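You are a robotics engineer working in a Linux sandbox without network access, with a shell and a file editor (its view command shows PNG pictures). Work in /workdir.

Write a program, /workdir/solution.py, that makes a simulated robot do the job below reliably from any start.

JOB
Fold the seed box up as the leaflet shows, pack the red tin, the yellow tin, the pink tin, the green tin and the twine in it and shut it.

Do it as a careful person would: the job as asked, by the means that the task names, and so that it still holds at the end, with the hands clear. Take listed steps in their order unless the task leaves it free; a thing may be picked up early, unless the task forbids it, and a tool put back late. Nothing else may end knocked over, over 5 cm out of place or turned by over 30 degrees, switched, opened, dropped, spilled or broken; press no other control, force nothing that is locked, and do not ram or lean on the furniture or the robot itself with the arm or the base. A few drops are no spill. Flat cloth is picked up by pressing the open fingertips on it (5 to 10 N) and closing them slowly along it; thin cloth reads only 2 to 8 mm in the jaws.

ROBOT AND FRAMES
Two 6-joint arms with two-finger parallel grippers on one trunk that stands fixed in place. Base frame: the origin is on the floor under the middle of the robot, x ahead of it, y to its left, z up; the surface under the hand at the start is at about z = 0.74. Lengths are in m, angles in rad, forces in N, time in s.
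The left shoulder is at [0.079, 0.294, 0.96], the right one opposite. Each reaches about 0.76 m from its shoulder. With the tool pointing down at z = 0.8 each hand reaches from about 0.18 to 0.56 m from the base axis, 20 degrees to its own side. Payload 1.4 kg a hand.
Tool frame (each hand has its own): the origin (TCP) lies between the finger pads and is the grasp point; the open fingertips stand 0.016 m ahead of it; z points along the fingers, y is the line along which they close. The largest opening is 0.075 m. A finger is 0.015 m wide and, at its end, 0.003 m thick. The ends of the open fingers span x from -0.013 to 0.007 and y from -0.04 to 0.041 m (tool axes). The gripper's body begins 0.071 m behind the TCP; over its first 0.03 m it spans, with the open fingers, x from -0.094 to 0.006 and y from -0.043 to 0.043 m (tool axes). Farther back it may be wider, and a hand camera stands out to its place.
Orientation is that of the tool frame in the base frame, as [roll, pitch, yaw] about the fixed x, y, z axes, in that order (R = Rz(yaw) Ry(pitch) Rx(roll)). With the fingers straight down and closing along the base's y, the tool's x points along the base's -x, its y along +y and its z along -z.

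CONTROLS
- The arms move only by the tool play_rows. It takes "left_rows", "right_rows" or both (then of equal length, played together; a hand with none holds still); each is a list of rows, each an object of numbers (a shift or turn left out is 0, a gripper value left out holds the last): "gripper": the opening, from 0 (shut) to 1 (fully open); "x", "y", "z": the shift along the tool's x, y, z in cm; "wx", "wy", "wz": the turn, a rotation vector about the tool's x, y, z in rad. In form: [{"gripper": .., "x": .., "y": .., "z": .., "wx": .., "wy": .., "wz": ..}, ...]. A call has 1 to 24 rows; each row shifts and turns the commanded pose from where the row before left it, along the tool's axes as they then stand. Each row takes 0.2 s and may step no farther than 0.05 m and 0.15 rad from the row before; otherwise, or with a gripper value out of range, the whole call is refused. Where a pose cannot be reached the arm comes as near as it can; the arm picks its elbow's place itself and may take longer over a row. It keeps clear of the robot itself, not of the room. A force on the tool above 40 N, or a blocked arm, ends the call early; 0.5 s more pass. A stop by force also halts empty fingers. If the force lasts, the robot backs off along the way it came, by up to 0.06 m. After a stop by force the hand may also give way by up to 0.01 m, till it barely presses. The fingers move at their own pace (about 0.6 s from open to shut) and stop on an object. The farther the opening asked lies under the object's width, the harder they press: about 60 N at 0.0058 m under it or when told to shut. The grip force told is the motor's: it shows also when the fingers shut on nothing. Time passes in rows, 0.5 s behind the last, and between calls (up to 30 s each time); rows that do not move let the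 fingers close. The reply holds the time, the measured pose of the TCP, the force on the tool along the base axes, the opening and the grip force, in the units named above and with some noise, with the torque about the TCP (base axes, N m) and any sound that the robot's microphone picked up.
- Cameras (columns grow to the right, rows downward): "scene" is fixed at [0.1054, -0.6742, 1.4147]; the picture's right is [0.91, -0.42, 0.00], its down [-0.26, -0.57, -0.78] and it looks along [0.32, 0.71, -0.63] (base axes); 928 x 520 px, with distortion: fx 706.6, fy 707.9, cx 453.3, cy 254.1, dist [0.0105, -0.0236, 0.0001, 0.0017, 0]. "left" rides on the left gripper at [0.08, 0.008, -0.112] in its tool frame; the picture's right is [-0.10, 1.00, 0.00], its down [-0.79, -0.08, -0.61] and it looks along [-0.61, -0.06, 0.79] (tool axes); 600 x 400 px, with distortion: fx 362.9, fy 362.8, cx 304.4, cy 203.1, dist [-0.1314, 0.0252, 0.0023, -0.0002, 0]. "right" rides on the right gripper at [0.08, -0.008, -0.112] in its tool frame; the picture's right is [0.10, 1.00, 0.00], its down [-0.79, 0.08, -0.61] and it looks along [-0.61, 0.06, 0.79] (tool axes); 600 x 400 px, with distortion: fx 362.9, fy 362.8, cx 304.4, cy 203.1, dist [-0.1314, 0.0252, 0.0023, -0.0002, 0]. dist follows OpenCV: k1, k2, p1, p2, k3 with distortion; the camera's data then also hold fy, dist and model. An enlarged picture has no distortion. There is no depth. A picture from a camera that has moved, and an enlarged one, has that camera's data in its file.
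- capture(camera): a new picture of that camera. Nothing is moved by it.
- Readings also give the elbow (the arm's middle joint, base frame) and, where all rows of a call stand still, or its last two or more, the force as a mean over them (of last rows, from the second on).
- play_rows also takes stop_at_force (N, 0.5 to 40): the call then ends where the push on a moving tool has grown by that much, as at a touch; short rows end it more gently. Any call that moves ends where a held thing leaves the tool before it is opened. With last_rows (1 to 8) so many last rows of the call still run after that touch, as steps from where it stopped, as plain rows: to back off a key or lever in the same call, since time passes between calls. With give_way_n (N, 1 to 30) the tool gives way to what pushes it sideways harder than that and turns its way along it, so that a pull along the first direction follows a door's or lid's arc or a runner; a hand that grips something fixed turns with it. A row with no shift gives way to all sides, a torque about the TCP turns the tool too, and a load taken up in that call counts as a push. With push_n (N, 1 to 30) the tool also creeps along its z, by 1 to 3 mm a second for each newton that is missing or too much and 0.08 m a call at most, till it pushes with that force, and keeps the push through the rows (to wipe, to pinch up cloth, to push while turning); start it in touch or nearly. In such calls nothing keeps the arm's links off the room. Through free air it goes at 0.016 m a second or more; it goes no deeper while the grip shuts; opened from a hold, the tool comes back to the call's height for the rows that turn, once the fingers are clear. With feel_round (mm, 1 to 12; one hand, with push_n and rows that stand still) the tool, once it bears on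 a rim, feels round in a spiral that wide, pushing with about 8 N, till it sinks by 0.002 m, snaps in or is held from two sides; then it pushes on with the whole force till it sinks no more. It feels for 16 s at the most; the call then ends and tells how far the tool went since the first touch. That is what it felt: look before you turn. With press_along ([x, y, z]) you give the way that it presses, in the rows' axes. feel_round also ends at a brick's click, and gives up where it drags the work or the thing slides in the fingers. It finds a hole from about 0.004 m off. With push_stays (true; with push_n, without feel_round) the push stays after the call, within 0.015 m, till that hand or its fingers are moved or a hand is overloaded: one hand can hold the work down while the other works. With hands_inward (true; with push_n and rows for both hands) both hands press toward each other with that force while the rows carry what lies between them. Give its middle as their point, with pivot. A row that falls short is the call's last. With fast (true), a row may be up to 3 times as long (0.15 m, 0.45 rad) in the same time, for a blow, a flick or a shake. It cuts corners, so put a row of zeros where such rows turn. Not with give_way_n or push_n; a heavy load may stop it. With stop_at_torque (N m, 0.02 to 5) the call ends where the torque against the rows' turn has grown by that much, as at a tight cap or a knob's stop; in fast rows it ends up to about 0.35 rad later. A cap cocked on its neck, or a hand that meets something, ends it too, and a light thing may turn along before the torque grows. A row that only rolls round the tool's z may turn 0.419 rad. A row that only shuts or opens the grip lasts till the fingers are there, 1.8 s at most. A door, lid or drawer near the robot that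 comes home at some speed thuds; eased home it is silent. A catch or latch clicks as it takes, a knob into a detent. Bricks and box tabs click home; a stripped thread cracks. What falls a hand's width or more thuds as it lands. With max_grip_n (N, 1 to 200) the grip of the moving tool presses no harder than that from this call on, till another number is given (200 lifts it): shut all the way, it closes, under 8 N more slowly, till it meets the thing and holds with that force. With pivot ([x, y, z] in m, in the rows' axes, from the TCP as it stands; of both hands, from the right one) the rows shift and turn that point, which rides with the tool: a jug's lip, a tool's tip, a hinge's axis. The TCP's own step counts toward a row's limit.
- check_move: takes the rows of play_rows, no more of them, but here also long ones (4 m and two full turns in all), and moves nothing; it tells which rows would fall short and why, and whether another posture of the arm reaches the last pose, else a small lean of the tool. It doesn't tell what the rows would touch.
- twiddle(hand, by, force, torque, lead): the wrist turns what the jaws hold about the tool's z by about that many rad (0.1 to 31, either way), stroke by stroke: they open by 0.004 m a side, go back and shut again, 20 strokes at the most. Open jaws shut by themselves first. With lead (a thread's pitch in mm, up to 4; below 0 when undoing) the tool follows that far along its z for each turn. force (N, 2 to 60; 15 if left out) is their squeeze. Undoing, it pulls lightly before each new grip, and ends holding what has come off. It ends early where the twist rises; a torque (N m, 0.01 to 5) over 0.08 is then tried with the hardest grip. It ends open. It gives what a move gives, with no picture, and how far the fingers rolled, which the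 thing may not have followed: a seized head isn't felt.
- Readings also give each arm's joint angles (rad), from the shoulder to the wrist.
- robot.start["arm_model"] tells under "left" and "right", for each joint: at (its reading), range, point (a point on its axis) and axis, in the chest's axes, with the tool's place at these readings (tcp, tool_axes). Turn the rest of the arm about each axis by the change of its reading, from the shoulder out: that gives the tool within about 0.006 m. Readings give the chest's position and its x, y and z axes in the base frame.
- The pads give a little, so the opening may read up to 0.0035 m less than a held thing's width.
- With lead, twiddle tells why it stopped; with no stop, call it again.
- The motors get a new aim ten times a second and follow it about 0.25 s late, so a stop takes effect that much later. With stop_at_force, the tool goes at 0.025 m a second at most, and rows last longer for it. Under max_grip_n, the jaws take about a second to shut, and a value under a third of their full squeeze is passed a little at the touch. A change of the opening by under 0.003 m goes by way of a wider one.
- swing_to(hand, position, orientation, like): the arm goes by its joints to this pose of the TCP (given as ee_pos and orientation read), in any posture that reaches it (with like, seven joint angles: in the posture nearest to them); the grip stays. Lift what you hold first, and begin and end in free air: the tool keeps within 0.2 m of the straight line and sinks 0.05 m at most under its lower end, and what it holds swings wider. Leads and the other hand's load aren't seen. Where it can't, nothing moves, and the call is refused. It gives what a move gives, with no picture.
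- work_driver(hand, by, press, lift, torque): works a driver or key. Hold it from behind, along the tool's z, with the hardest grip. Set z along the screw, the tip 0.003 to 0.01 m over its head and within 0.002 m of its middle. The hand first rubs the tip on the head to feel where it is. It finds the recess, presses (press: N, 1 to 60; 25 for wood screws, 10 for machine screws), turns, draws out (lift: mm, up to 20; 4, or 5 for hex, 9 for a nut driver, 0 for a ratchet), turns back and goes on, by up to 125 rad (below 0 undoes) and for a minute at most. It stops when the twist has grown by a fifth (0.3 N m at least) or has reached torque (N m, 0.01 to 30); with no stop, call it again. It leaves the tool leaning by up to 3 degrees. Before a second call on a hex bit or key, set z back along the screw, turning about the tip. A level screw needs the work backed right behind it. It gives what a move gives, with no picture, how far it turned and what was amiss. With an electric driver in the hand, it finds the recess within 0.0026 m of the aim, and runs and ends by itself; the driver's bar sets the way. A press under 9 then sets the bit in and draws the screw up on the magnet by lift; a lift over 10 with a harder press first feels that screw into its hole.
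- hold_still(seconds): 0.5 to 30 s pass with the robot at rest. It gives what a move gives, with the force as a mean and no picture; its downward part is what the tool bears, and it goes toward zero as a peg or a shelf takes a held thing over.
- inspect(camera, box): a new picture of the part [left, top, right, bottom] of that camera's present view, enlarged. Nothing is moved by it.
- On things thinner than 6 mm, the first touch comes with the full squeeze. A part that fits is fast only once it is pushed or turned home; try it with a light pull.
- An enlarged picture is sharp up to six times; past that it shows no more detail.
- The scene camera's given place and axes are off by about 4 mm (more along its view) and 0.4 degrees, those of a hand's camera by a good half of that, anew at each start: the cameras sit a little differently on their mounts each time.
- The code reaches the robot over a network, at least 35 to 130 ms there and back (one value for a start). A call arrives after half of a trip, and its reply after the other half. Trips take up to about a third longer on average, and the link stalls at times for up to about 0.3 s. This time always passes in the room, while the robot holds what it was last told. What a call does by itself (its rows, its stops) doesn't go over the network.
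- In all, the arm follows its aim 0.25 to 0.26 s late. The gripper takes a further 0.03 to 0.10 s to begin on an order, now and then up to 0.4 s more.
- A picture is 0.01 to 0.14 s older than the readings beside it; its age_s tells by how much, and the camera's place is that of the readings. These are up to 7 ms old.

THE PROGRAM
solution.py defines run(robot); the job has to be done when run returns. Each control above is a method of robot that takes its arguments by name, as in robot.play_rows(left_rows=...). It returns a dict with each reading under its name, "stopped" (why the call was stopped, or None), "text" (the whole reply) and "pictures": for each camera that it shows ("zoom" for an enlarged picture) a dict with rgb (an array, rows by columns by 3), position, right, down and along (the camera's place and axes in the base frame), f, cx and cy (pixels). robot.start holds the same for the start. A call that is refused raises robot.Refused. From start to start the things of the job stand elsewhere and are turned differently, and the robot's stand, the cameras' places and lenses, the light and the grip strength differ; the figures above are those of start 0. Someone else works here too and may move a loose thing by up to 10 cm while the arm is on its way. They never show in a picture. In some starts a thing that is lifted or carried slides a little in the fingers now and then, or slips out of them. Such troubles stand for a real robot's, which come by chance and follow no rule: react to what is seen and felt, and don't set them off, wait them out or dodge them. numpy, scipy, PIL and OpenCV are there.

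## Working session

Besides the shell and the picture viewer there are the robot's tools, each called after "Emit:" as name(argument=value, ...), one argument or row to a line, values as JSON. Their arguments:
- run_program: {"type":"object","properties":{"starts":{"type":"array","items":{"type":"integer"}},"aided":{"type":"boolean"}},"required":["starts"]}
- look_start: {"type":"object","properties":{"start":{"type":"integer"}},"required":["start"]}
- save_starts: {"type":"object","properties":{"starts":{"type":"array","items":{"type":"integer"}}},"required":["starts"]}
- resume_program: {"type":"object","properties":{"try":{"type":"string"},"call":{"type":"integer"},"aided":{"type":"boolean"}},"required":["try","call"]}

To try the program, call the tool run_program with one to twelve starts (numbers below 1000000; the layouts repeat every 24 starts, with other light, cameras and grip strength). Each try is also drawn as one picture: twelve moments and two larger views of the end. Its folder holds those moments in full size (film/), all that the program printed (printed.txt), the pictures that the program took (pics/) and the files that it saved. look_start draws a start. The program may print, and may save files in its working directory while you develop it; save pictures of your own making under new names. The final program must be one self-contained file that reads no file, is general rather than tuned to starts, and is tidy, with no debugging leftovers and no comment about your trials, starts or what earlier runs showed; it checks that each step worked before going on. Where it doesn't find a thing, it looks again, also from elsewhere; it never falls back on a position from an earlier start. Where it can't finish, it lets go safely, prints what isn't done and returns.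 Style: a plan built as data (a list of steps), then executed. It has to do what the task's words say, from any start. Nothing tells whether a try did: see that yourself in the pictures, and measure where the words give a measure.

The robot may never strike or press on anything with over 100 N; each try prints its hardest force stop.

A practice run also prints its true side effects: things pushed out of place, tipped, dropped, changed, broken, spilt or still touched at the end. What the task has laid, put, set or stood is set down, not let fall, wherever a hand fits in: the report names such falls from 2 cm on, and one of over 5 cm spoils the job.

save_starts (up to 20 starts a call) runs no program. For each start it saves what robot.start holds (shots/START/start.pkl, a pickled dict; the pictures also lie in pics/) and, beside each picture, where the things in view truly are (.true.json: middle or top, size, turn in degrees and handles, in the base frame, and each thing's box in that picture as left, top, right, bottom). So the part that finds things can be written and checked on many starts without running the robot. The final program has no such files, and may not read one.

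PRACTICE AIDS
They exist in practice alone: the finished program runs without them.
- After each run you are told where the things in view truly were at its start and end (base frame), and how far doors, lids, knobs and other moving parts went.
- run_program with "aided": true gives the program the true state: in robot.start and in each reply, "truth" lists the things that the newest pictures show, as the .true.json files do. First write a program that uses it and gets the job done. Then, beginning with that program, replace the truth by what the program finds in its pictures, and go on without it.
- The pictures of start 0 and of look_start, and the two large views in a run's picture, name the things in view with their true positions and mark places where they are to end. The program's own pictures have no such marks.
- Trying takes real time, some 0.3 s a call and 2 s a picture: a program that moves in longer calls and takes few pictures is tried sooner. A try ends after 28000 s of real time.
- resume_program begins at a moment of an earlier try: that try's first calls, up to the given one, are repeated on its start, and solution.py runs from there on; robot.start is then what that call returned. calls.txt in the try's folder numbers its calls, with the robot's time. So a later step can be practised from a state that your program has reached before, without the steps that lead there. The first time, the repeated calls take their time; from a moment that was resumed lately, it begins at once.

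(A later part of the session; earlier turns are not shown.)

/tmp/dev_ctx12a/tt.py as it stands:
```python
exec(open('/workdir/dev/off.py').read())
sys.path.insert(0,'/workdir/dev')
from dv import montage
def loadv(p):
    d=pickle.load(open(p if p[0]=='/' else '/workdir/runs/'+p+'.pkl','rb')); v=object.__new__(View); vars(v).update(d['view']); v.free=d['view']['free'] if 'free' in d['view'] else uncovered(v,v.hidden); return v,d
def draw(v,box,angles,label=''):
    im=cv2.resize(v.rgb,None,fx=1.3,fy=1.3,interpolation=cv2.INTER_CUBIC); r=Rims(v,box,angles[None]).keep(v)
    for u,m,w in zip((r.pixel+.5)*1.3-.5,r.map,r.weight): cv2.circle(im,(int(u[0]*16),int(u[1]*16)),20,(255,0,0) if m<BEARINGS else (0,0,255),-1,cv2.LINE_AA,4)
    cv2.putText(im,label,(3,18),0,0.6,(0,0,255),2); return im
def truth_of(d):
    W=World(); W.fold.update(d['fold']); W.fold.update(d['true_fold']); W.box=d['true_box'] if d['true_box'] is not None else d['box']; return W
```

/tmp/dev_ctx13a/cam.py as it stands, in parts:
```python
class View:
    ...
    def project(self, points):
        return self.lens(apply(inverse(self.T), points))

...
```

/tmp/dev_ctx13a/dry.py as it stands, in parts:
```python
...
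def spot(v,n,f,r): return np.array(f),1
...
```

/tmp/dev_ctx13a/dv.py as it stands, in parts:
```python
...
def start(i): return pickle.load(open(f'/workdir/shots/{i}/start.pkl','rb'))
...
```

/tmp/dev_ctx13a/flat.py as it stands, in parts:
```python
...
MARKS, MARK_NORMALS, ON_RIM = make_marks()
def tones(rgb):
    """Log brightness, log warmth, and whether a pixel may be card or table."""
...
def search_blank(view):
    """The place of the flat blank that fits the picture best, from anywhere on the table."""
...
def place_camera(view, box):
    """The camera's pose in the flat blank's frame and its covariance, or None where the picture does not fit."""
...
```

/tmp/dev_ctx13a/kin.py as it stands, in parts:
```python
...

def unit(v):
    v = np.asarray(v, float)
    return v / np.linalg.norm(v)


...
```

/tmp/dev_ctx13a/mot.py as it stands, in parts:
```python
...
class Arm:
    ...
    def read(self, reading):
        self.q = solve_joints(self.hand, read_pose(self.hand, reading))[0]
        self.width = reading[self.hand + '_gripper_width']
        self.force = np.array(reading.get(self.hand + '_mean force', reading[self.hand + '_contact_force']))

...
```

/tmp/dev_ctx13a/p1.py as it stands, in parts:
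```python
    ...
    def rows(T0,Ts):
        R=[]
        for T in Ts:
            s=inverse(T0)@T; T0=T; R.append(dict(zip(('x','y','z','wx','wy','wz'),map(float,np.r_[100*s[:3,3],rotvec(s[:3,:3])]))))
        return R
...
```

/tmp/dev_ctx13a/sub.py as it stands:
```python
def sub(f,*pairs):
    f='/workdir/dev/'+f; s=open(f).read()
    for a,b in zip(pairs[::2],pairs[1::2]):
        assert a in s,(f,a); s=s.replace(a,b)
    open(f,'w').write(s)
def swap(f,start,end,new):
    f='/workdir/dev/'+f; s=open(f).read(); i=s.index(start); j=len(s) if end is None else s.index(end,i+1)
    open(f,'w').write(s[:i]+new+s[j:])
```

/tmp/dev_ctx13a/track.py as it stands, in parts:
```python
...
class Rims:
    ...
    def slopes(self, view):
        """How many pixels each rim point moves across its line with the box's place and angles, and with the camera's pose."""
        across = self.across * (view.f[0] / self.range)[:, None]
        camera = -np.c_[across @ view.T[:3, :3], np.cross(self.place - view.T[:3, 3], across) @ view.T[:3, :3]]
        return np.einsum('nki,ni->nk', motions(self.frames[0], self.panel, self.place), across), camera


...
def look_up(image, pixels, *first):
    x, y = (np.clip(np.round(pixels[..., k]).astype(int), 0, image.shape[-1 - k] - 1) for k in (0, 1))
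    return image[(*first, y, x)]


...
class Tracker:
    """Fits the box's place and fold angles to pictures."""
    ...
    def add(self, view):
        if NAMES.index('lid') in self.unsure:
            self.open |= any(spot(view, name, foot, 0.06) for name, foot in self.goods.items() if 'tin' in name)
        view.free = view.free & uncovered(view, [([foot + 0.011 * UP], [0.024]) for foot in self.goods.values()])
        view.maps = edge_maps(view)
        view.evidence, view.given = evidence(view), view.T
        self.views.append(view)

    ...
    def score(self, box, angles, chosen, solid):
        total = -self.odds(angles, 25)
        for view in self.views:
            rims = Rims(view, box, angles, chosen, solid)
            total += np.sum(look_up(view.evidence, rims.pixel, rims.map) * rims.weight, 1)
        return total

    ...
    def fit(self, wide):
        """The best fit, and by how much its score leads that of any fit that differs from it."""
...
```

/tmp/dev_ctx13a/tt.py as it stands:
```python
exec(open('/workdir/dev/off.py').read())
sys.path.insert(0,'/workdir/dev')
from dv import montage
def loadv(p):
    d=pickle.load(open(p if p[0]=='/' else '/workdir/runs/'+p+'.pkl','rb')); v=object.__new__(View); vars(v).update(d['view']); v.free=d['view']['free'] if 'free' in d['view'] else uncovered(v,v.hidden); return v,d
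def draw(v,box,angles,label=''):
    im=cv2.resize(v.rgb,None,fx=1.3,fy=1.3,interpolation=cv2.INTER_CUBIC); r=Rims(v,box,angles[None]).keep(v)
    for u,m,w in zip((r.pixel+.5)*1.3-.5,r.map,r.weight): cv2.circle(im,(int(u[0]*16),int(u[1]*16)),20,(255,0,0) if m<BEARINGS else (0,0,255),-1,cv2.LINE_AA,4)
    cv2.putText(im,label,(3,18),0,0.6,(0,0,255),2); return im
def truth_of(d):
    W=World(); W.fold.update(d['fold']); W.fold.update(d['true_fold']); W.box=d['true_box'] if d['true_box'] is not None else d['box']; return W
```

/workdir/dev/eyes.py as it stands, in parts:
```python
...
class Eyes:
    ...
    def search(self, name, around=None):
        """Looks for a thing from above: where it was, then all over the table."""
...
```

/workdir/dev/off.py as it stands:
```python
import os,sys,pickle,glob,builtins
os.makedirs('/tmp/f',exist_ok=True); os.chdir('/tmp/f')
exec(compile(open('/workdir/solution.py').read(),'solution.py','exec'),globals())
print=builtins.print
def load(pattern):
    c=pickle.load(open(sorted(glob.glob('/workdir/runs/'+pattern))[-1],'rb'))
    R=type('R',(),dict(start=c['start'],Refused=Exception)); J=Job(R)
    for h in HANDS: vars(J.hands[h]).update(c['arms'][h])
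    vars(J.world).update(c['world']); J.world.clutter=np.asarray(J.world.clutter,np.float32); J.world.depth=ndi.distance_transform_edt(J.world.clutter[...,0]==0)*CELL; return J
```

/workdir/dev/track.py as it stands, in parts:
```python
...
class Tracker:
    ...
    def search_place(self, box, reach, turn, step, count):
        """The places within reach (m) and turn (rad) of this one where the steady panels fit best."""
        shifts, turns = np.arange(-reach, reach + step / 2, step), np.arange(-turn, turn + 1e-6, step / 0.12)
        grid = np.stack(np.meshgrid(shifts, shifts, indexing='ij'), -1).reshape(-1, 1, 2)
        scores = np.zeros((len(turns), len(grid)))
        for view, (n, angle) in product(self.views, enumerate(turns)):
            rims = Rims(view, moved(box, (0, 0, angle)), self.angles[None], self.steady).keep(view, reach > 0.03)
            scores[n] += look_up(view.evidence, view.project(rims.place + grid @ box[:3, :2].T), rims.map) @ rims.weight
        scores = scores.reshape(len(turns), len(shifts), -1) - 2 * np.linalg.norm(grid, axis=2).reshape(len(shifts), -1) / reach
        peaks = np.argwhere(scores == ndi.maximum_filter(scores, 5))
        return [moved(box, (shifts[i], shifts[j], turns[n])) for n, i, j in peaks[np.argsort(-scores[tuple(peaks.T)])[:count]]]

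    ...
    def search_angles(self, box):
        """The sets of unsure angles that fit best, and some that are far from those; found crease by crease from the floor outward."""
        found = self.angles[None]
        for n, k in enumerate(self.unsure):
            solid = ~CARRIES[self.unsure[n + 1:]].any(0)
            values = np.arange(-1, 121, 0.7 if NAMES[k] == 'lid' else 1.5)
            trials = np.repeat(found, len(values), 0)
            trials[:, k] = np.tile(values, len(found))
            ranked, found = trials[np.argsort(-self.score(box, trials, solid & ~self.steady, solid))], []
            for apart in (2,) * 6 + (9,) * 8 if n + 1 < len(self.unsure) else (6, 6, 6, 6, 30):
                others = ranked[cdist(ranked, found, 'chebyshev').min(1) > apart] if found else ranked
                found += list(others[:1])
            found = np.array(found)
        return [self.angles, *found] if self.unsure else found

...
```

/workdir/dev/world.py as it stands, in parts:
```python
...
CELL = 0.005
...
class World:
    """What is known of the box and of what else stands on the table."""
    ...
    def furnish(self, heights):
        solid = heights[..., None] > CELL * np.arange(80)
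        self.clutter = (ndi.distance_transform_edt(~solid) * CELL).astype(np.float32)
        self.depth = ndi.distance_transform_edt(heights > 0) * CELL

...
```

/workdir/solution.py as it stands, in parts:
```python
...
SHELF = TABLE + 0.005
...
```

```bash
cd /workdir; sed -n '1,/^class Tracker/p' dev/track.py | sed -n '/^def edge_maps/,$p' | head -120; cat > /tmp/mem.py <<'EOF'
exec(open('/workdir/dev/tt.py').read())
import resource,tracemalloc,time
rss=lambda:resource.getrusage(0).ru_maxrss//1024
print('base',rss()); tracemalloc.start()
def peak(n): print(n,'peak MB',tracemalloc.get_traced_memory()[1]>>20,'now',tracemalloc.get_traced_memory()[0]>>20,'rss',rss(),'cpu',round(time.process_time(),1)); tracemalloc.reset_peak()
W=World(); vs=[loadv(f'067_start57/v0{n}') for n in (90,91)]; d=vs[0][1]; W.box=d['box']; W.fold=d['fold']
T=Tracker(W,['back','lid'])
for v,_ in vs: T.add(v); peak('add')
f,l=T.fit(False); peak('fit'); print(f.score,f.angles,l)
f,l=T.fit(True); peak('wide'); print(f.score,l)
H=pickle.load(open('/workdir/dev/maps.pkl','rb'))[0][0]; peak('maps'); W.furnish(H); peak('furnish')
v,d=loadv('067_start57/v000'); b=search_blank(v); peak('search_blank'); place_camera(v,b); peak('place_camera')
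v,d=loadv('067_start57/v010'); spot(v,'red tin',(0.6,0.03,SHELF),0.36); peak('spot'); spot(v,'twine',(0.6,0.03,SHELF),0.36); peak('spot')
EOF
python3 /tmp/mem.py
```

```text
def edge_maps(view):
    """For each bearing, how much the picture looks like a sharp edge, then how much like a dark line."""
    light, warmth, _ = np.moveaxis(tones(view.rgb), 2, 0)
    x, y = np.meshgrid(*[np.arange(-9, 10.0)] * 2)
    edges, lines = [], []
    for bearing in np.arange(BEARINGS) * np.pi / BEARINGS:
        a, n = x * np.cos(bearing) + y * np.sin(bearing), y * np.cos(bearing) - x * np.sin(bearing)
        fine, broad, line = (np.exp(-0.5 * (a / 3.5) ** 2 - 0.5 * (n / s) ** 2) for s in (0.9, 2.7, 2.0))
        kernel = fine * n / np.sum(fine * n * n) - broad * n / np.sum(broad * n * n)
        edges.append(np.hypot(cv2.filter2D(light, -1, kernel) / 0.008, cv2.filter2D(warmth, -1, kernel) / 0.008))
        line *= n * n - np.sum(line * n * n) / line.sum()
        lines.append(np.maximum(cv2.filter2D(light, -1, line / np.abs(line).sum()), 0) / 0.012)
    return np.array(edges + lines, np.float32)


def evidence(view):
    """What speaks for or against a rim within a few pixels of each place."""
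    maps = [cv2.blur(cv2.dilate(m / (1 + m), np.ones((7, 7))), (7, 7)) for m in view.maps]
    return np.array([(m - 0.5 * cv2.blur(m, (31, 31)) - 0.22) * view.free for m in maps])


Fit = namedtuple('Fit', 'score share box angles')
CAMERA_SPREAD = np.array([0.001] * 3 + [0.004] * 3)


class Tracker:
base 95
add peak MB 90 now 46 rss 190 cpu 2.5
add peak MB 134 now 90 rss 234 cpu 4.2
fit peak MB 717 now 90 rss 843 cpu 13.7
333.31741734651877 [  0.      89.9966  87.1768  98.0243  -0.4214   4.6625  -0.81    89.2086  89.4036  87.667  103.7548  90.1383  89.5679  88.735  103.5001] 125.03097038806249
wide peak MB 717 now 90 rss 843 cpu 58.6
328.09660252973856 121.33590078003027
maps peak MB 94 now 90 rss 843 cpu 58.6
furnish peak MB 249 now 103 rss 843 cpu 59.2
search_blank peak MB 172 now 104 rss 843 cpu 62.0
place_camera peak MB 242 now 104 rss 843 cpu 63.1
spot peak MB 181 now 104 rss 843 cpu 63.9
spot peak MB 171 now 104 rss 843 cpu 64.6
```

```bash
cd /workdir; sed -n '1,/^def edge_maps/p' dev/track.py; sed -n '66,77p;92,128p' dev/flat.py
```

```text
NAMES = list(PANELS)
# CARRIES[i, k]: turning crease i moves panel k.
CARRIES = np.eye(len(NAMES), dtype=bool)
for _k, (_parent, *_) in enumerate(PANELS.values()):
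    if _parent:
        CARRIES[:, _k] |= CARRIES[:, NAMES.index(_parent)]


def make_rims():
    """Points on the rims of both faces of each panel: panel, crease (0 for a cut edge), place, direction, outward normal."""
    slots = [np.array([(u + 32, v), (u, v)])[::s] / 1000 for u in (-70, 38) for v, s in ((67.7, 1), (72.7, -1))]
    rims = []
    for k, (name, (parent, _, _, outline)) in enumerate(PANELS.items()):
        joined = [n for n, panel in PANELS.items() if panel[0] == name or n == parent]
        for a, b in list(zip(outline, np.roll(outline, -1, 0))) + [s[::-1] for s in slots if parent is None]:
            count, along = max(1, round(np.linalg.norm(b - a) / 0.008)), unit(b - a)
            out = np.array([along[1], -along[0]]) * (-1 if parent is None and abs(a[1] - 0.07) < 0.003 else 1)
            for place in a + (np.arange(count)[:, None] + 0.5) / count * (b - a):
                beyond = [n for n in joined if beyond_outline(n, place + 0.002 * out) < 0]
                crease = max(k, NAMES.index(beyond[0])) if beyond else 0
                tab = 0.0025 * (name == 'inner' and out[1] > 0.9 and 0.038 < abs(place[0]) < 0.07)
                rims += [(k, crease, *(place + tab * out), face * CARD / 2, *along, 0, *out, 0) for face in (1, -1) if face < 0 or crease in (0, k)]
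    rims = np.array(rims)
    return rims[:, 0].astype(int), rims[:, 1].astype(int), rims[:, 2:5], rims[:, 5:8], rims[:, 8:]


RIM_PANEL, RIM_CREASE, RIM_PLACE, RIM_ALONG, RIM_OUT = make_rims()
BEARINGS = 12


def stacked_frames(box, angles):
    """The frames of all panels for each row of fold angles (degrees)."""
    frames = np.tile(box, (len(angles), len(NAMES), 1, 1))
    for k, (parent, point, axis, _) in list(enumerate(PANELS.values()))[1:]:
        turn = np.tile(np.eye(4), (len(angles), 1, 1))
        turn[:, :3, :3] = Rot.from_rotvec(np.radians(angles[:, k, None]) * axis).as_matrix()
        turn[:, :3, 3] = point - turn[:, :3, :3] @ point
        frames[:, k] = frames[:, NAMES.index(parent)] @ turn
    return frames


def uncovered(view, shapes):
    """Where the picture is free of these sets of balls."""
    free = np.ones(view.size[::-1], np.uint8)
    for centres, radii in shapes:
        local = apply(inverse(view.T), np.array(centres))
        for (x, y), place, r in zip(view.lens(local), local, radii):
            if place[2] > 0.02 + r and np.hypot(*place[:2]) - r < 1.2 * place[2]:
                cv2.circle(free, (int(x), int(y)), int(view.f[0] * (r + 0.001) / place[2] + 2), 0, -1)
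    free[:4] = free[-4:] = free[:, :4] = free[:, -4:] = 0
    return free > 0


class Rims:
    """The box's rims as a camera would see them, for each row of fold angles."""

    def __init__(self, view, box, angles, chosen=None, solid=None):
        chosen = np.ones(len(NAMES), bool) if chosen is None else chosen
        index, eye = np.flatnonzero(chosen[RIM_PANEL]), view.T[:3, 3]
        self.panel, crease, face = RIM_PANEL[index], RIM_CREASE[index], np.sign(RIM_PLACE[index, 2])
        self.frames = stacked_frames(box, angles)
        F, bend = self.frames[:, self.panel, :3], angles[:, crease]
        self.along, out = (np.einsum('hnij,nj->hni', F[..., :3], v[index]) for v in (RIM_ALONG, RIM_OUT))
        corner = (face > 0) * CARD / 2 * np.tan(np.radians(np.clip(bend, 0, 120) / 2))
        self.place = np.einsum('hnij,nj->hni', F[..., :3], RIM_PLACE[index]) + F[..., 3] - corner[..., None] * out
        sight = eye - self.place
        self.range = np.linalg.norm(sight, axis=-1)
        facing = np.sum(F[..., 2] * sight, -1) * face > 0
        shown = facing | (crease == 0) & (np.sum(out * sight, -1) > 0.2 * self.range)
        for k in np.flatnonzero(chosen if solid is None else solid):
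            R, origin = self.frames[:, k, :3, :3], self.frames[:, k, None, :3, 3]
            place, way = (self.place - origin) @ R, sight @ R
            share = -place[..., 2] / np.where(way[..., 2] == 0, 1e-9, way[..., 2])
            crosses = (share > 0) & (share < 1) & (np.abs(place[..., 2]) > 0.001) & (self.panel != k) & shown
            shown[crosses] = beyond_outline(NAMES[k], place[crosses] + share[crosses, None] * way[crosses]) > 0.0005
        self.across = np.cross(self.along, sight)
        squareness = np.linalg.norm(self.across, axis=-1) / self.range
        self.across /= np.maximum(squareness * self.range, 1e-9)[..., None]
        self.pixel = view.project(self.place)
        step = view.project(self.place + 0.001 * self.along) - self.pixel
        self.map = np.round(np.arctan2(step[..., 1], step[..., 0]) / np.pi * BEARINGS).astype(int) % BEARINGS + BEARINGS * ((crease > 0) & (bend < 20))
        self.weight = shown * squareness * np.where((crease > 0) & (face < 0), 0.3, 1) * (sight @ view.T[:3, 2] < -0.5 * self.range)

    def keep(self, view, hidden_too=False):
        """Keeps only what the picture shows of the first row."""
        shown = (self.weight[0] > 0) & (look_up(view.free, self.pixel[0]) | hidden_too)
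        for name in ('place', 'along', 'across', 'range', 'pixel', 'map', 'weight'):
            setattr(self, name, getattr(self, name)[0, shown])
        self.panel = self.panel[shown]
        return self

    def slopes(self, view):
        """How many pixels each rim point moves across its line with the box's place and angles, and with the camera's pose."""
        across = self.across * (view.f[0] / self.range)[:, None]
        camera = -np.c_[across @ view.T[:3, :3], np.cross(self.place - view.T[:3, 3], across) @ view.T[:3, :3]]
        return np.einsum('nki,ni->nk', motions(self.frames[0], self.panel, self.place), across), camera


def motions(frames, panels, places):
    """How points of these panels move with the box's place and with each fold angle."""
    axes = np.array([UP] + [frames[k, :3, :3] @ PANELS[name][2] for k, name in enumerate(NAMES) if k])
    pivots = np.array([apply(frames[k], PANELS[name][1]) for k, name in enumerate(NAMES)])
    turns = np.cross(axes, places[:, None] - pivots) * CARRIES[:, panels].T[..., None]
    return np.concatenate([np.tile(frames[0, :3, :2].T, (len(places), 1, 1)), turns], 1)


def look_up(image, pixels, *first):
    x, y = (np.clip(np.round(pixels[..., k]).astype(int), 0, image.shape[-1 - k] - 1) for k in (0, 1))
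    return image[(*first, y, x)]


def edge_maps(view):
def mark_responses(view, image, box, span):
    """How much the picture looks like each mark, at offsets across the mark."""
    step, pad = 0.0005, 12
    offsets = step * np.arange(-int(span / step) - pad, int(span / step) + pad + 1)
    along = np.cross(UP, MARK_NORMALS)[:, None, None] * np.linspace(-0.004, 0.004, 9)[:, None]
    strips = sample(view, image, apply(box, MARKS[:, None, None] + offsets[:, None, None] * MARK_NORMALS[:, None, None] + along))
    seen = ndi.minimum_filter1d(strips[..., 2].min(2), 13, axis=1) > 0.99
    ridge = ndi.gaussian_filter1d(strips[..., 0].mean(2), 3, axis=1, order=2) * 750
    edge = -ndi.gaussian_filter1d(strips[..., 1].mean(2), 2, axis=1, order=1) * 80
    return offsets[pad:-pad], (np.tanh(np.where(ON_RIM[:, None], edge, ridge)) * seen)[:, pad:-pad], seen[:, len(offsets) // 2]


def place_camera(view, box):
    """The camera's pose in the flat blank's frame and its covariance, or None where the picture does not fit."""
    image, view = tones(view.rgb), copy.copy(view)
    offsets, response, _ = mark_responses(view, image, box, 0.05)
    response = ndi.gaussian_filter1d(ndi.maximum_filter1d(response, 7, axis=1), 2, axis=1)
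    pivot = apply(inverse(box), view.on_level([[300, 100]], MID)[0])
    shifts = np.arange(-0.03, 0.031, 0.002)
    trials = np.stack(np.meshgrid(shifts, shifts, np.radians(np.arange(-7, 7.1))), -1).reshape(-1, 3)
    across = trials[:, :2] @ MARK_NORMALS[:, :2].T + trials[:, 2:] * np.cross(MARKS - pivot, MARK_NORMALS)[:, 2]
    index = np.clip(np.round((across - offsets[0]) / 0.0005).astype(int), 0, len(offsets) - 1)
    du, dv, turn = trials[response[np.arange(len(MARKS)), index].sum(1).argmax()]
    first = inverse(pose(rz(turn), pivot - rz(turn) @ pivot + [du, dv, 0])) @ inverse(box) @ view.T
    x, prior = np.zeros(6), np.diag([0.02 ** -2] * 3 + [0.1 ** -2] * 3)
    for reach in (0.006, 0.004, 0.003, 0.002, 0.002, 0.0015, 0.0015):
        view.T = box @ nudged(first, x)
        offsets, response, seen = mark_responses(view, image, box, 0.012)
        found, height = nearest_peaks(offsets, response, 1.5 * reach)
        used = height > 0.3
        if used.sum() < 30:
            return None
        rays = view.rays(view.project(apply(box, MARKS[used] + found[used, None] * MARK_NORMALS[used]))) @ view.T[:3, :3]

        def misses(x):
            T = nudged(first, x)
            d = rays @ T[:3, :3].T
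            return np.sum((T[:3, 3] + d * ((CARD / 2 - T[2, 3]) / d[:, 2:]) - MARKS[used]) * MARK_NORMALS[used], 1)
        for _ in range(4):
            miss = misses(x)
            J = np.array([(misses(x + 1e-5 * d) - miss) / 1e-5 for d in np.eye(6)]).T
            weight = height[used] / (1 + (2 * miss / reach) ** 2) ** 2 / 0.001 ** 2
            information = J.T @ (J * weight[:, None]) + prior
            x = x - np.linalg.solve(information, J.T @ (weight * miss) + prior @ x)
    fitting = np.sum(np.abs(miss) < 0.001)
    if fitting < max(40, 0.5 * seen.sum(), 0.62 * used.sum()):
        return None
    return nudged(first, x), np.linalg.inv(information)
```

```bash
cd /workdir; cat > /tmp/e4.py <<'EOF'
exec(open('/workdir/dev/sub.py').read())
sub('track.py',"            ranked, found = trials[np.argsort(-self.score(box, trials, solid & ~self.steady, solid))], []",
"""            scores = np.concatenate([self.score(box, batch, solid & ~self.steady, solid) for batch in batches(trials, 60)])
            ranked, found = trials[np.argsort(-scores)], []""",
"light, warmth, _ = np.moveaxis(tones(view.rgb), 2, 0)","light, warmth, _ = np.moveaxis(tones(view.rgb).astype(np.float32), 2, 0)",
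'''    maps = [cv2.blur(cv2.dilate(m / (1 + m), np.ones((7, 7))), (7, 7)) for m in view.maps]
    return np.array([(m - 0.5 * cv2.blur(m, (31, 31)) - 0.22) * view.free for m in maps])''',
'''    maps = (cv2.blur(cv2.dilate(m / (1 + m), np.ones((7, 7))), (7, 7)) for m in view.maps)
    return np.array([((m - 0.5 * cv2.blur(m, (31, 31)) - 0.22) * view.free).astype(np.float16) for m in maps])''',
"            scores[n] += look_up(view.evidence, view.project(rims.place + grid @ box[:3, :2].T), rims.map) @ rims.weight",
"""            scores[n] += np.concatenate([look_up(view.evidence, view.project(rims.place + batch @ box[:3, :2].T), rims.map) @ rims.weight
                                         for batch in batches(grid, 300)])""")
sub('flat.py','''    across = trials[:, :2] @ MARK_NORMALS[:, :2].T + trials[:, 2:] * np.cross(MARKS - pivot, MARK_NORMALS)[:, 2]
    index = np.clip(np.round((across - offsets[0]) / 0.0005).astype(int), 0, len(offsets) - 1)
    du, dv, turn = trials[response[np.arange(len(MARKS)), index].sum(1).argmax()]
''','''    slopes = np.c_[MARK_NORMALS[:, :2], np.cross(MARKS - pivot, MARK_NORMALS)[:, 2]]
    indices = (np.clip(np.round((batch @ slopes.T - offsets[0]) / 0.0005).astype(int), 0, len(offsets) - 1) for batch in batches(trials, 500))
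    du, dv, turn = trials[np.concatenate([response[np.arange(len(MARKS)), index].sum(1) for index in indices]).argmax()]
''')
sub('kin.py',"def unit(v):",'''def batches(rows, size):
    return [rows[first:first + size] for first in range(0, len(rows), size)]


def unit(v):''')
sub('world.py','''        solid = heights[..., None] > CELL * np.arange(80)
        self.clutter = (ndi.distance_transform_edt(~solid) * CELL).astype(np.float32)
''','''        """Works out, for each cell of the air over the table, how far it is from things of these heights."""
        levels = np.arange(0, heights.max(), CELL, dtype=np.float32)
        beside = np.dstack([ndi.distance_transform_edt(heights <= level, CELL).astype(np.float32) for level in levels])
        self.clutter = np.dstack([np.hypot(beside, levels - k * CELL).min(2) for k in range(80)])
''')
EOF
python3 /tmp/e4.py; dev/mk d1; python3 /tmp/mem.py; python3 - <<'EOF'
exec(open('/workdir/dev/off.py').read())
H=pickle.load(open('/workdir/dev/maps.pkl','rb'))[0][0]; W=World(); W.furnish(H)
old=ndi.distance_transform_edt(~(H[...,None]>CELL*np.arange(80)))*CELL
print(W.clutter.dtype,W.clutter.shape,np.abs(old-W.clutter).max(),(np.abs(old-W.clutter)>1e-4).mean())
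EOF
```

```text
base 96
add peak MB 48 now 35 rss 151 cpu 2.1
add peak MB 82 now 68 rss 184 cpu 3.7
fit peak MB 84 now 68 rss 186 cpu 7.4
333.31741734651877 [  0.      89.9966  87.1768  98.0243  -0.4214   4.6625  -0.81    89.2086  89.4036  87.667  103.7548  90.1383  89.5679  88.735  103.5001] 125.03097038806249
wide peak MB 84 now 68 rss 189 cpu 26.5
328.09660252973856 121.33590078003027
maps peak MB 72 now 68 rss 189 cpu 26.5
furnish peak MB 103 now 81 rss 215 cpu 27.7
search_blank peak MB 150 now 82 rss 260 cpu 29.7
place_camera peak MB 192 now 82 rss 312 cpu 30.8
spot peak MB 159 now 82 rss 312 cpu 31.4
spot peak MB 149 now 82 rss 312 cpu 32.0
float32 (160, 260, 80) 0.24457352632377083 0.5363010817307692
```

```bash
cd /workdir; cat > /tmp/sh.py <<'EOF'
import re,glob,sys,numpy as np
# per attempt at a side/wing: stance, pin, how far the box turned/shifted
rows=[]
for d in sorted(glob.glob('/workdir/runs/06[3-9]_start*')):
    L=open(d+'/log.txt').read().split('\n'); st=None; box=None; cur=None
    for l in L:
        m=re.search(r'box (\d+) (-?\d+) (-?\d+)',l)
        if m: box=np.array(list(map(int,m.groups())))
        if l.startswith(('==','TROUBLE','place')) and cur is not None:
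            if cur[3] is not None: rows.append((cur[0],cur[1],cur[2],box-cur[3],d[-11:].replace('_start','_'),cur[4]))
            cur=None
        if l.startswith('=='): st=int(l.split()[1])
        if l.startswith('arrange') and st in (1,3,10,12):
            m=re.search(r"\['(\w)\w+', (-?\d+), (-?\d+), (-?\d+)\] \[(-?\d+), (-?\d+)\]",l); cur=[st,(m[1],int(m[2]),int(m[3]),int(m[4])),(int(m[5]),int(m[6])),box,None]
        if cur and cur[4] is None and l.startswith('['): cur[4]=l.split(' n ')[1].split('|')[0].split()[2]
import collections
S=collections.defaultdict(list)
for st,c,p,dv,name,f in rows: S[st,p[1]-c[1]].append(f"{abs(dv[2])}"+(f"({name[-2:]},u{p[0]},{f})" if abs(dv[2])>4 else ''))
for k in sorted(S): print(k,*S[k])
EOF
python3 /tmp/sh.py
```

```text
(1, -125) 3 5(25,u40,-15) 7(27,u40,-18) 2 7(32,u-20,-16) 0 3 5(25,u40,-14) 6(27,u40,-17) 6(33,u40,-14) 8(27,u40,-18) 0 0 5(33,u40,-15) 5(25,u40,-15) 8(27,u40,-18) 0 4 5(48,u40,-20) 4 5(51,u40,-17) 11(52,u-20,-12) 6(52,u-20,-11) 4 0 7(56,u-20,-16) 0 4
(1, -100) 0
(1, -75) 1 1 1 4 0 0
(1, -55) 1 1
(1, -50) 0
(1, 75) 0
(1, 125) 3 4 3 5(31,u-20,-17) 2 6(31,u-20,-18) 3 3 6(55,u-20,-17) 3
(3, -125) 2 3 2 3 7(30,u-40,-16) 1 3 1 2 1 2 1 1 1 2 2 1 1 3 3 1 6(54,u-40,-16) 2 5(56,u-40,-16) 7(57,u-40,-17) 0 6(58,u-40,-14) 5(59,u-40,-19)
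(3, -100) 3 1 0
(3, 125) 5(29,u-40,-17) 3 2 3 6(53,u-40,-18) 6(53,u-65,-14)
(10, -55) 0 1 0 1 0
(10, -40) 0
(10, 45) 0
(10, 50) 0 0 0 0
(10, 55) 1
(10, 65) 0 0 0 0 0 0 0 2 0 0 0 0 0 1 1 0 1 0 1 1 0 0 0
(10, 70) 0
(10, 85) 0 0 0
(12, -55) 0 0 1
(12, 30) 0
(12, 45) 0 0 1 1 0
(12, 70) 0 2 3 0 0 0
(12, 85) 1 0 0 2 0 1 6(30,u10,-15) 1 0 0 0 0 0 0 2 0 2 2 0 2 1 1 1 13(54,u10,-13) 20(54,u10,-14) 3 1 1
```

```bash
cd /workdir; ls dev; grep -n "def furnish" -A40 dev/world.py
```

```text
box.py
cam.py
d1.py
d2.py
d3.py
d4.py
d5.py
dbg.py
dry.py
drysum.py
dv.py
eyes.py
fake.py
fakehook.py
fin.py
flat.py
g1.py
goods.py
job.py
kin.py
lg
main.py
maps.pkl
mk
mon.py
mot.py
off.py
old
p1.py
p2.py
p3.py
p4.py
p5.py
p6.py
plan.py
reg.py
scan.py
sm
st.py
sub.py
track.py
tt.py
world.py
60:    def furnish(self, heights):
61-        """Works out, for each cell of the air over the table, how far it is from things of these heights."""
62-        levels = np.arange(0, heights.max(), CELL, dtype=np.float32)
63-        beside = np.dstack([ndi.distance_transform_edt(heights <= level, CELL).astype(np.float32) for level in levels])
64-        self.clutter = np.dstack([np.hypot(beside, levels - k * CELL).min(2) for k in range(80)])
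65-        self.depth = ndi.distance_transform_edt(heights > 0) * CELL
66-
67-    def snagged(self):
68-        """Whether something lies against the flat flap's edge, or on it."""
69-        return self.to_clutter(apply(self.box, [(u, -0.3145, 0.002) for u in np.linspace(-0.074, 0.074, 9)])).min() < 0.005
70-
71-    def room_on_table(self, points):
72-        """The least distance of these points from the clutter; below zero, how deep they lie in it."""
73-        cells = (points - GRID[0, 0])[:, :2].T / CELL
74-        return np.min(self.to_clutter(points) - ndi.map_coordinates(self.depth, cells, order=1, mode='nearest'))
75-
76-    def to_clutter(self, points):
77-        return ndi.map_coordinates(self.clutter, np.moveaxis((points - GRID[0, 0]) / CELL, -1, 0), order=1, mode='nearest')
78-
79-
80-def resting_joints(hand):
81-    return np.array([0.7 if hand == 'left' else -0.5, 0.05, 0.05, 1.3, 0.0, 0.0])
82-
83-
84-class Router:
85-    """Finds ways through free air for the arms."""
86-
87-    def __init__(self, hands, world):
88-        self.hands, self.world = hands, world
89-
90-    def gap(self, arm, q, frames, other):
91-        shape = balls(arm, q, arm.width)
92-        return min(self.world.gap_to_box(shape, frames), self.world.gap_to_room(shape), gap_between_arms(shape, other),
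93-                   np.min(shape[0][:, 2] - shape[1]) - TABLE)
94-
95-    def way(self, hand, start, end, other_joints):
96-        """Joint places that lead an arm from start to end, clear of everything; None if none is found."""
97-        arm, partner = self.hands[hand], self.hands[other_hand(hand)]
98-        frames, other = self.world.frames(), balls(partner, other_joints, partner.width)
99-        ends = [(forward(hand, q), self.gap(arm, q, frames, other)) for q in (start, end)]
100-        if gap_between_arms(balls(arm, end, arm.width), other) < 0:
```

```bash
cd /workdir; sed -n 1,60p dev/world.py; cat dev/mk; python3 - <<'E'
import pickle, numpy as np
from scipy import ndimage as ndi
H=pickle.load(open('dev/maps.pkl','rb'))[0][0]
print(H.shape,H.dtype,H.max(), np.unique(H)[:30])
E
```

```text
def gap_between(first, second):
    return np.min(cdist(first[0], second[0]) - first[1][:, None] - second[1])


def gap_between_arms(first, second):
    """The room between two arms, less the distance that the robot itself keeps round its links."""
    links = first[1][:, None] > 0.035, second[1] > 0.035
    return np.min(cdist(first[0], second[0]) - first[1][:, None] - second[1] - np.where(links[0] | links[1], 0.05, 0.005))


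def make_edges(outline):
    along = np.roll(outline, -1, 0) - outline
    normals = np.c_[along[:, 1], -along[:, 0]] / np.linalg.norm(along, axis=1)[:, None]
    return normals, np.sum(normals * outline, 1)


EDGES = {name: make_edges(panel[3]) for name, panel in PANELS.items()}


def beyond_outline(name, points):
    normals, offsets = EDGES[name]
    return np.max(points[..., :2] @ normals.T - offsets, -1)


CELL = 0.005
GRID = np.stack(np.meshgrid(np.arange(0.1, 0.9, CELL), np.arange(-0.6, 0.7, CELL), [TABLE], indexing='ij'), -1)[:, :, 0]


class World:
    """What is known of the box and of what else stands on the table."""

    def __init__(self):
        self.box = box_frame(0.33, 0.1, 0)
        self.fold = dict.fromkeys(PANELS, 0.0)
        self.goods, self.packed = {}, {}
        self.clutter, self.depth = np.ones((2, 2, 2)), np.zeros((2, 2))

    def frames(self, **changes):
        return panel_frames(self.box, {k: np.radians(changes.get(k, a)) for k, a in self.fold.items()})

    def shut(self):
        return self.fold['back'] + self.fold['lid'] > 175

    def feet(self):
        return {**self.goods, **{name: apply(self.box, place) for name, place in self.packed.items()}}

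    def gap_to_box(self, shape, frames):
        centres, radii = shape
        gap = 1.0
        for name, F in frames.items():
            local = apply(inverse(F), centres)
            gap = min(gap, np.min(np.hypot(np.maximum(beyond_outline(name, local), 0), local[:, 2]) - radii))
        return gap - CARD / 2

    def gap_to_room(self, shape, picking=False):
        centres, radii = shape
        table = (centres[:, 2] - radii)[FINGER_BALLS:] - TABLE
        return min(gap_to_robot(shape), table.min(), np.min((self.to_clutter(centres) - radii)[FINGER_BALLS * picking:]))

    def furnish(self, heights):
#!/bin/bash
cd /workdir/dev; for f in kin cam box mot world flat track goods eyes job plan dbg "$@"; do cat $f.py; echo; echo; done > ../solution.py; python3 -m py_compile ../solution.py
(160, 260) float64 0.28 [0.         0.012      0.0235     0.027      0.02909188 0.035
 0.037      0.03707107 0.04       0.04018692 0.04118034 0.04414214
 0.045      0.04581139 0.04802776 0.04818377 0.05       0.0505
 0.05061553 0.0512132  0.05236068 0.05269075 0.055      0.0554951
 0.05692582 0.05828427 0.05867494 0.05915476 0.06       0.06041381]
```

```bash
cd /workdir; python3 - <<'E'
import sys; sys.path.insert(0,'dev')
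s=open('dev/world.py').read()
s=s.replace("""        levels = np.arange(0, heights.max(), CELL, dtype=np.float32)
        beside = np.dstack([ndi.distance_transform_edt(heights <= level, CELL).astype(np.float32) for level in levels])
        self.clutter = np.dstack([np.hypot(beside, levels - k * CELL).min(2) for k in range(80)])
""","""        levels = CELL * np.arange(80)
        filled = levels[levels < heights.max()]
        beside = np.dstack([ndi.distance_transform_edt(heights <= level, CELL).astype(np.float32) for level in filled])
        self.clutter = np.dstack([np.hypot(beside, (filled - level).astype(np.float32)).min(2) for level in levels])
""")
open('dev/world.py','w').write(s)
import pickle, numpy as np, time
from scipy import ndimage as ndi
CELL=0.005
for m in pickle.load(open('dev/maps.pkl','rb'))[:4]:
    heights=m[0]
    t=time.time()
    levels = CELL * np.arange(80)
    filled = levels[levels < heights.max()]
    beside = np.dstack([ndi.distance_transform_edt(heights <= level, CELL).astype(np.float32) for level in filled])
    c = np.dstack([np.hypot(beside, (filled - level).astype(np.float32)).min(2) for level in levels])
    t=time.time()-t
    ref=ndi.distance_transform_edt(~(heights[...,None]>CELL*np.arange(80)))*CELL
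    print(np.abs(c-ref).max(), t)
E
grep -n "furnish" dev/*.py
```

```text
dev/dry.py:16:    J=load(f'054_start{s}/ck_1*'); H,feet=maps[s]; J.world.furnish(H); J.world.goods=dict(zip(GOODS,feet)); J.world.packed={}; print('#####',s)
dev/eyes.py:164:        self.world.furnish(heights)
dev/eyes.py:167:            self.world.furnish(np.maximum(heights, 0.01 * towed))
dev/world.py:60:    def furnish(self, heights):Traceback (most recent call last):
  File "<stdin>", line 15, in <module>
KeyError: slice(None, 4, None)
```

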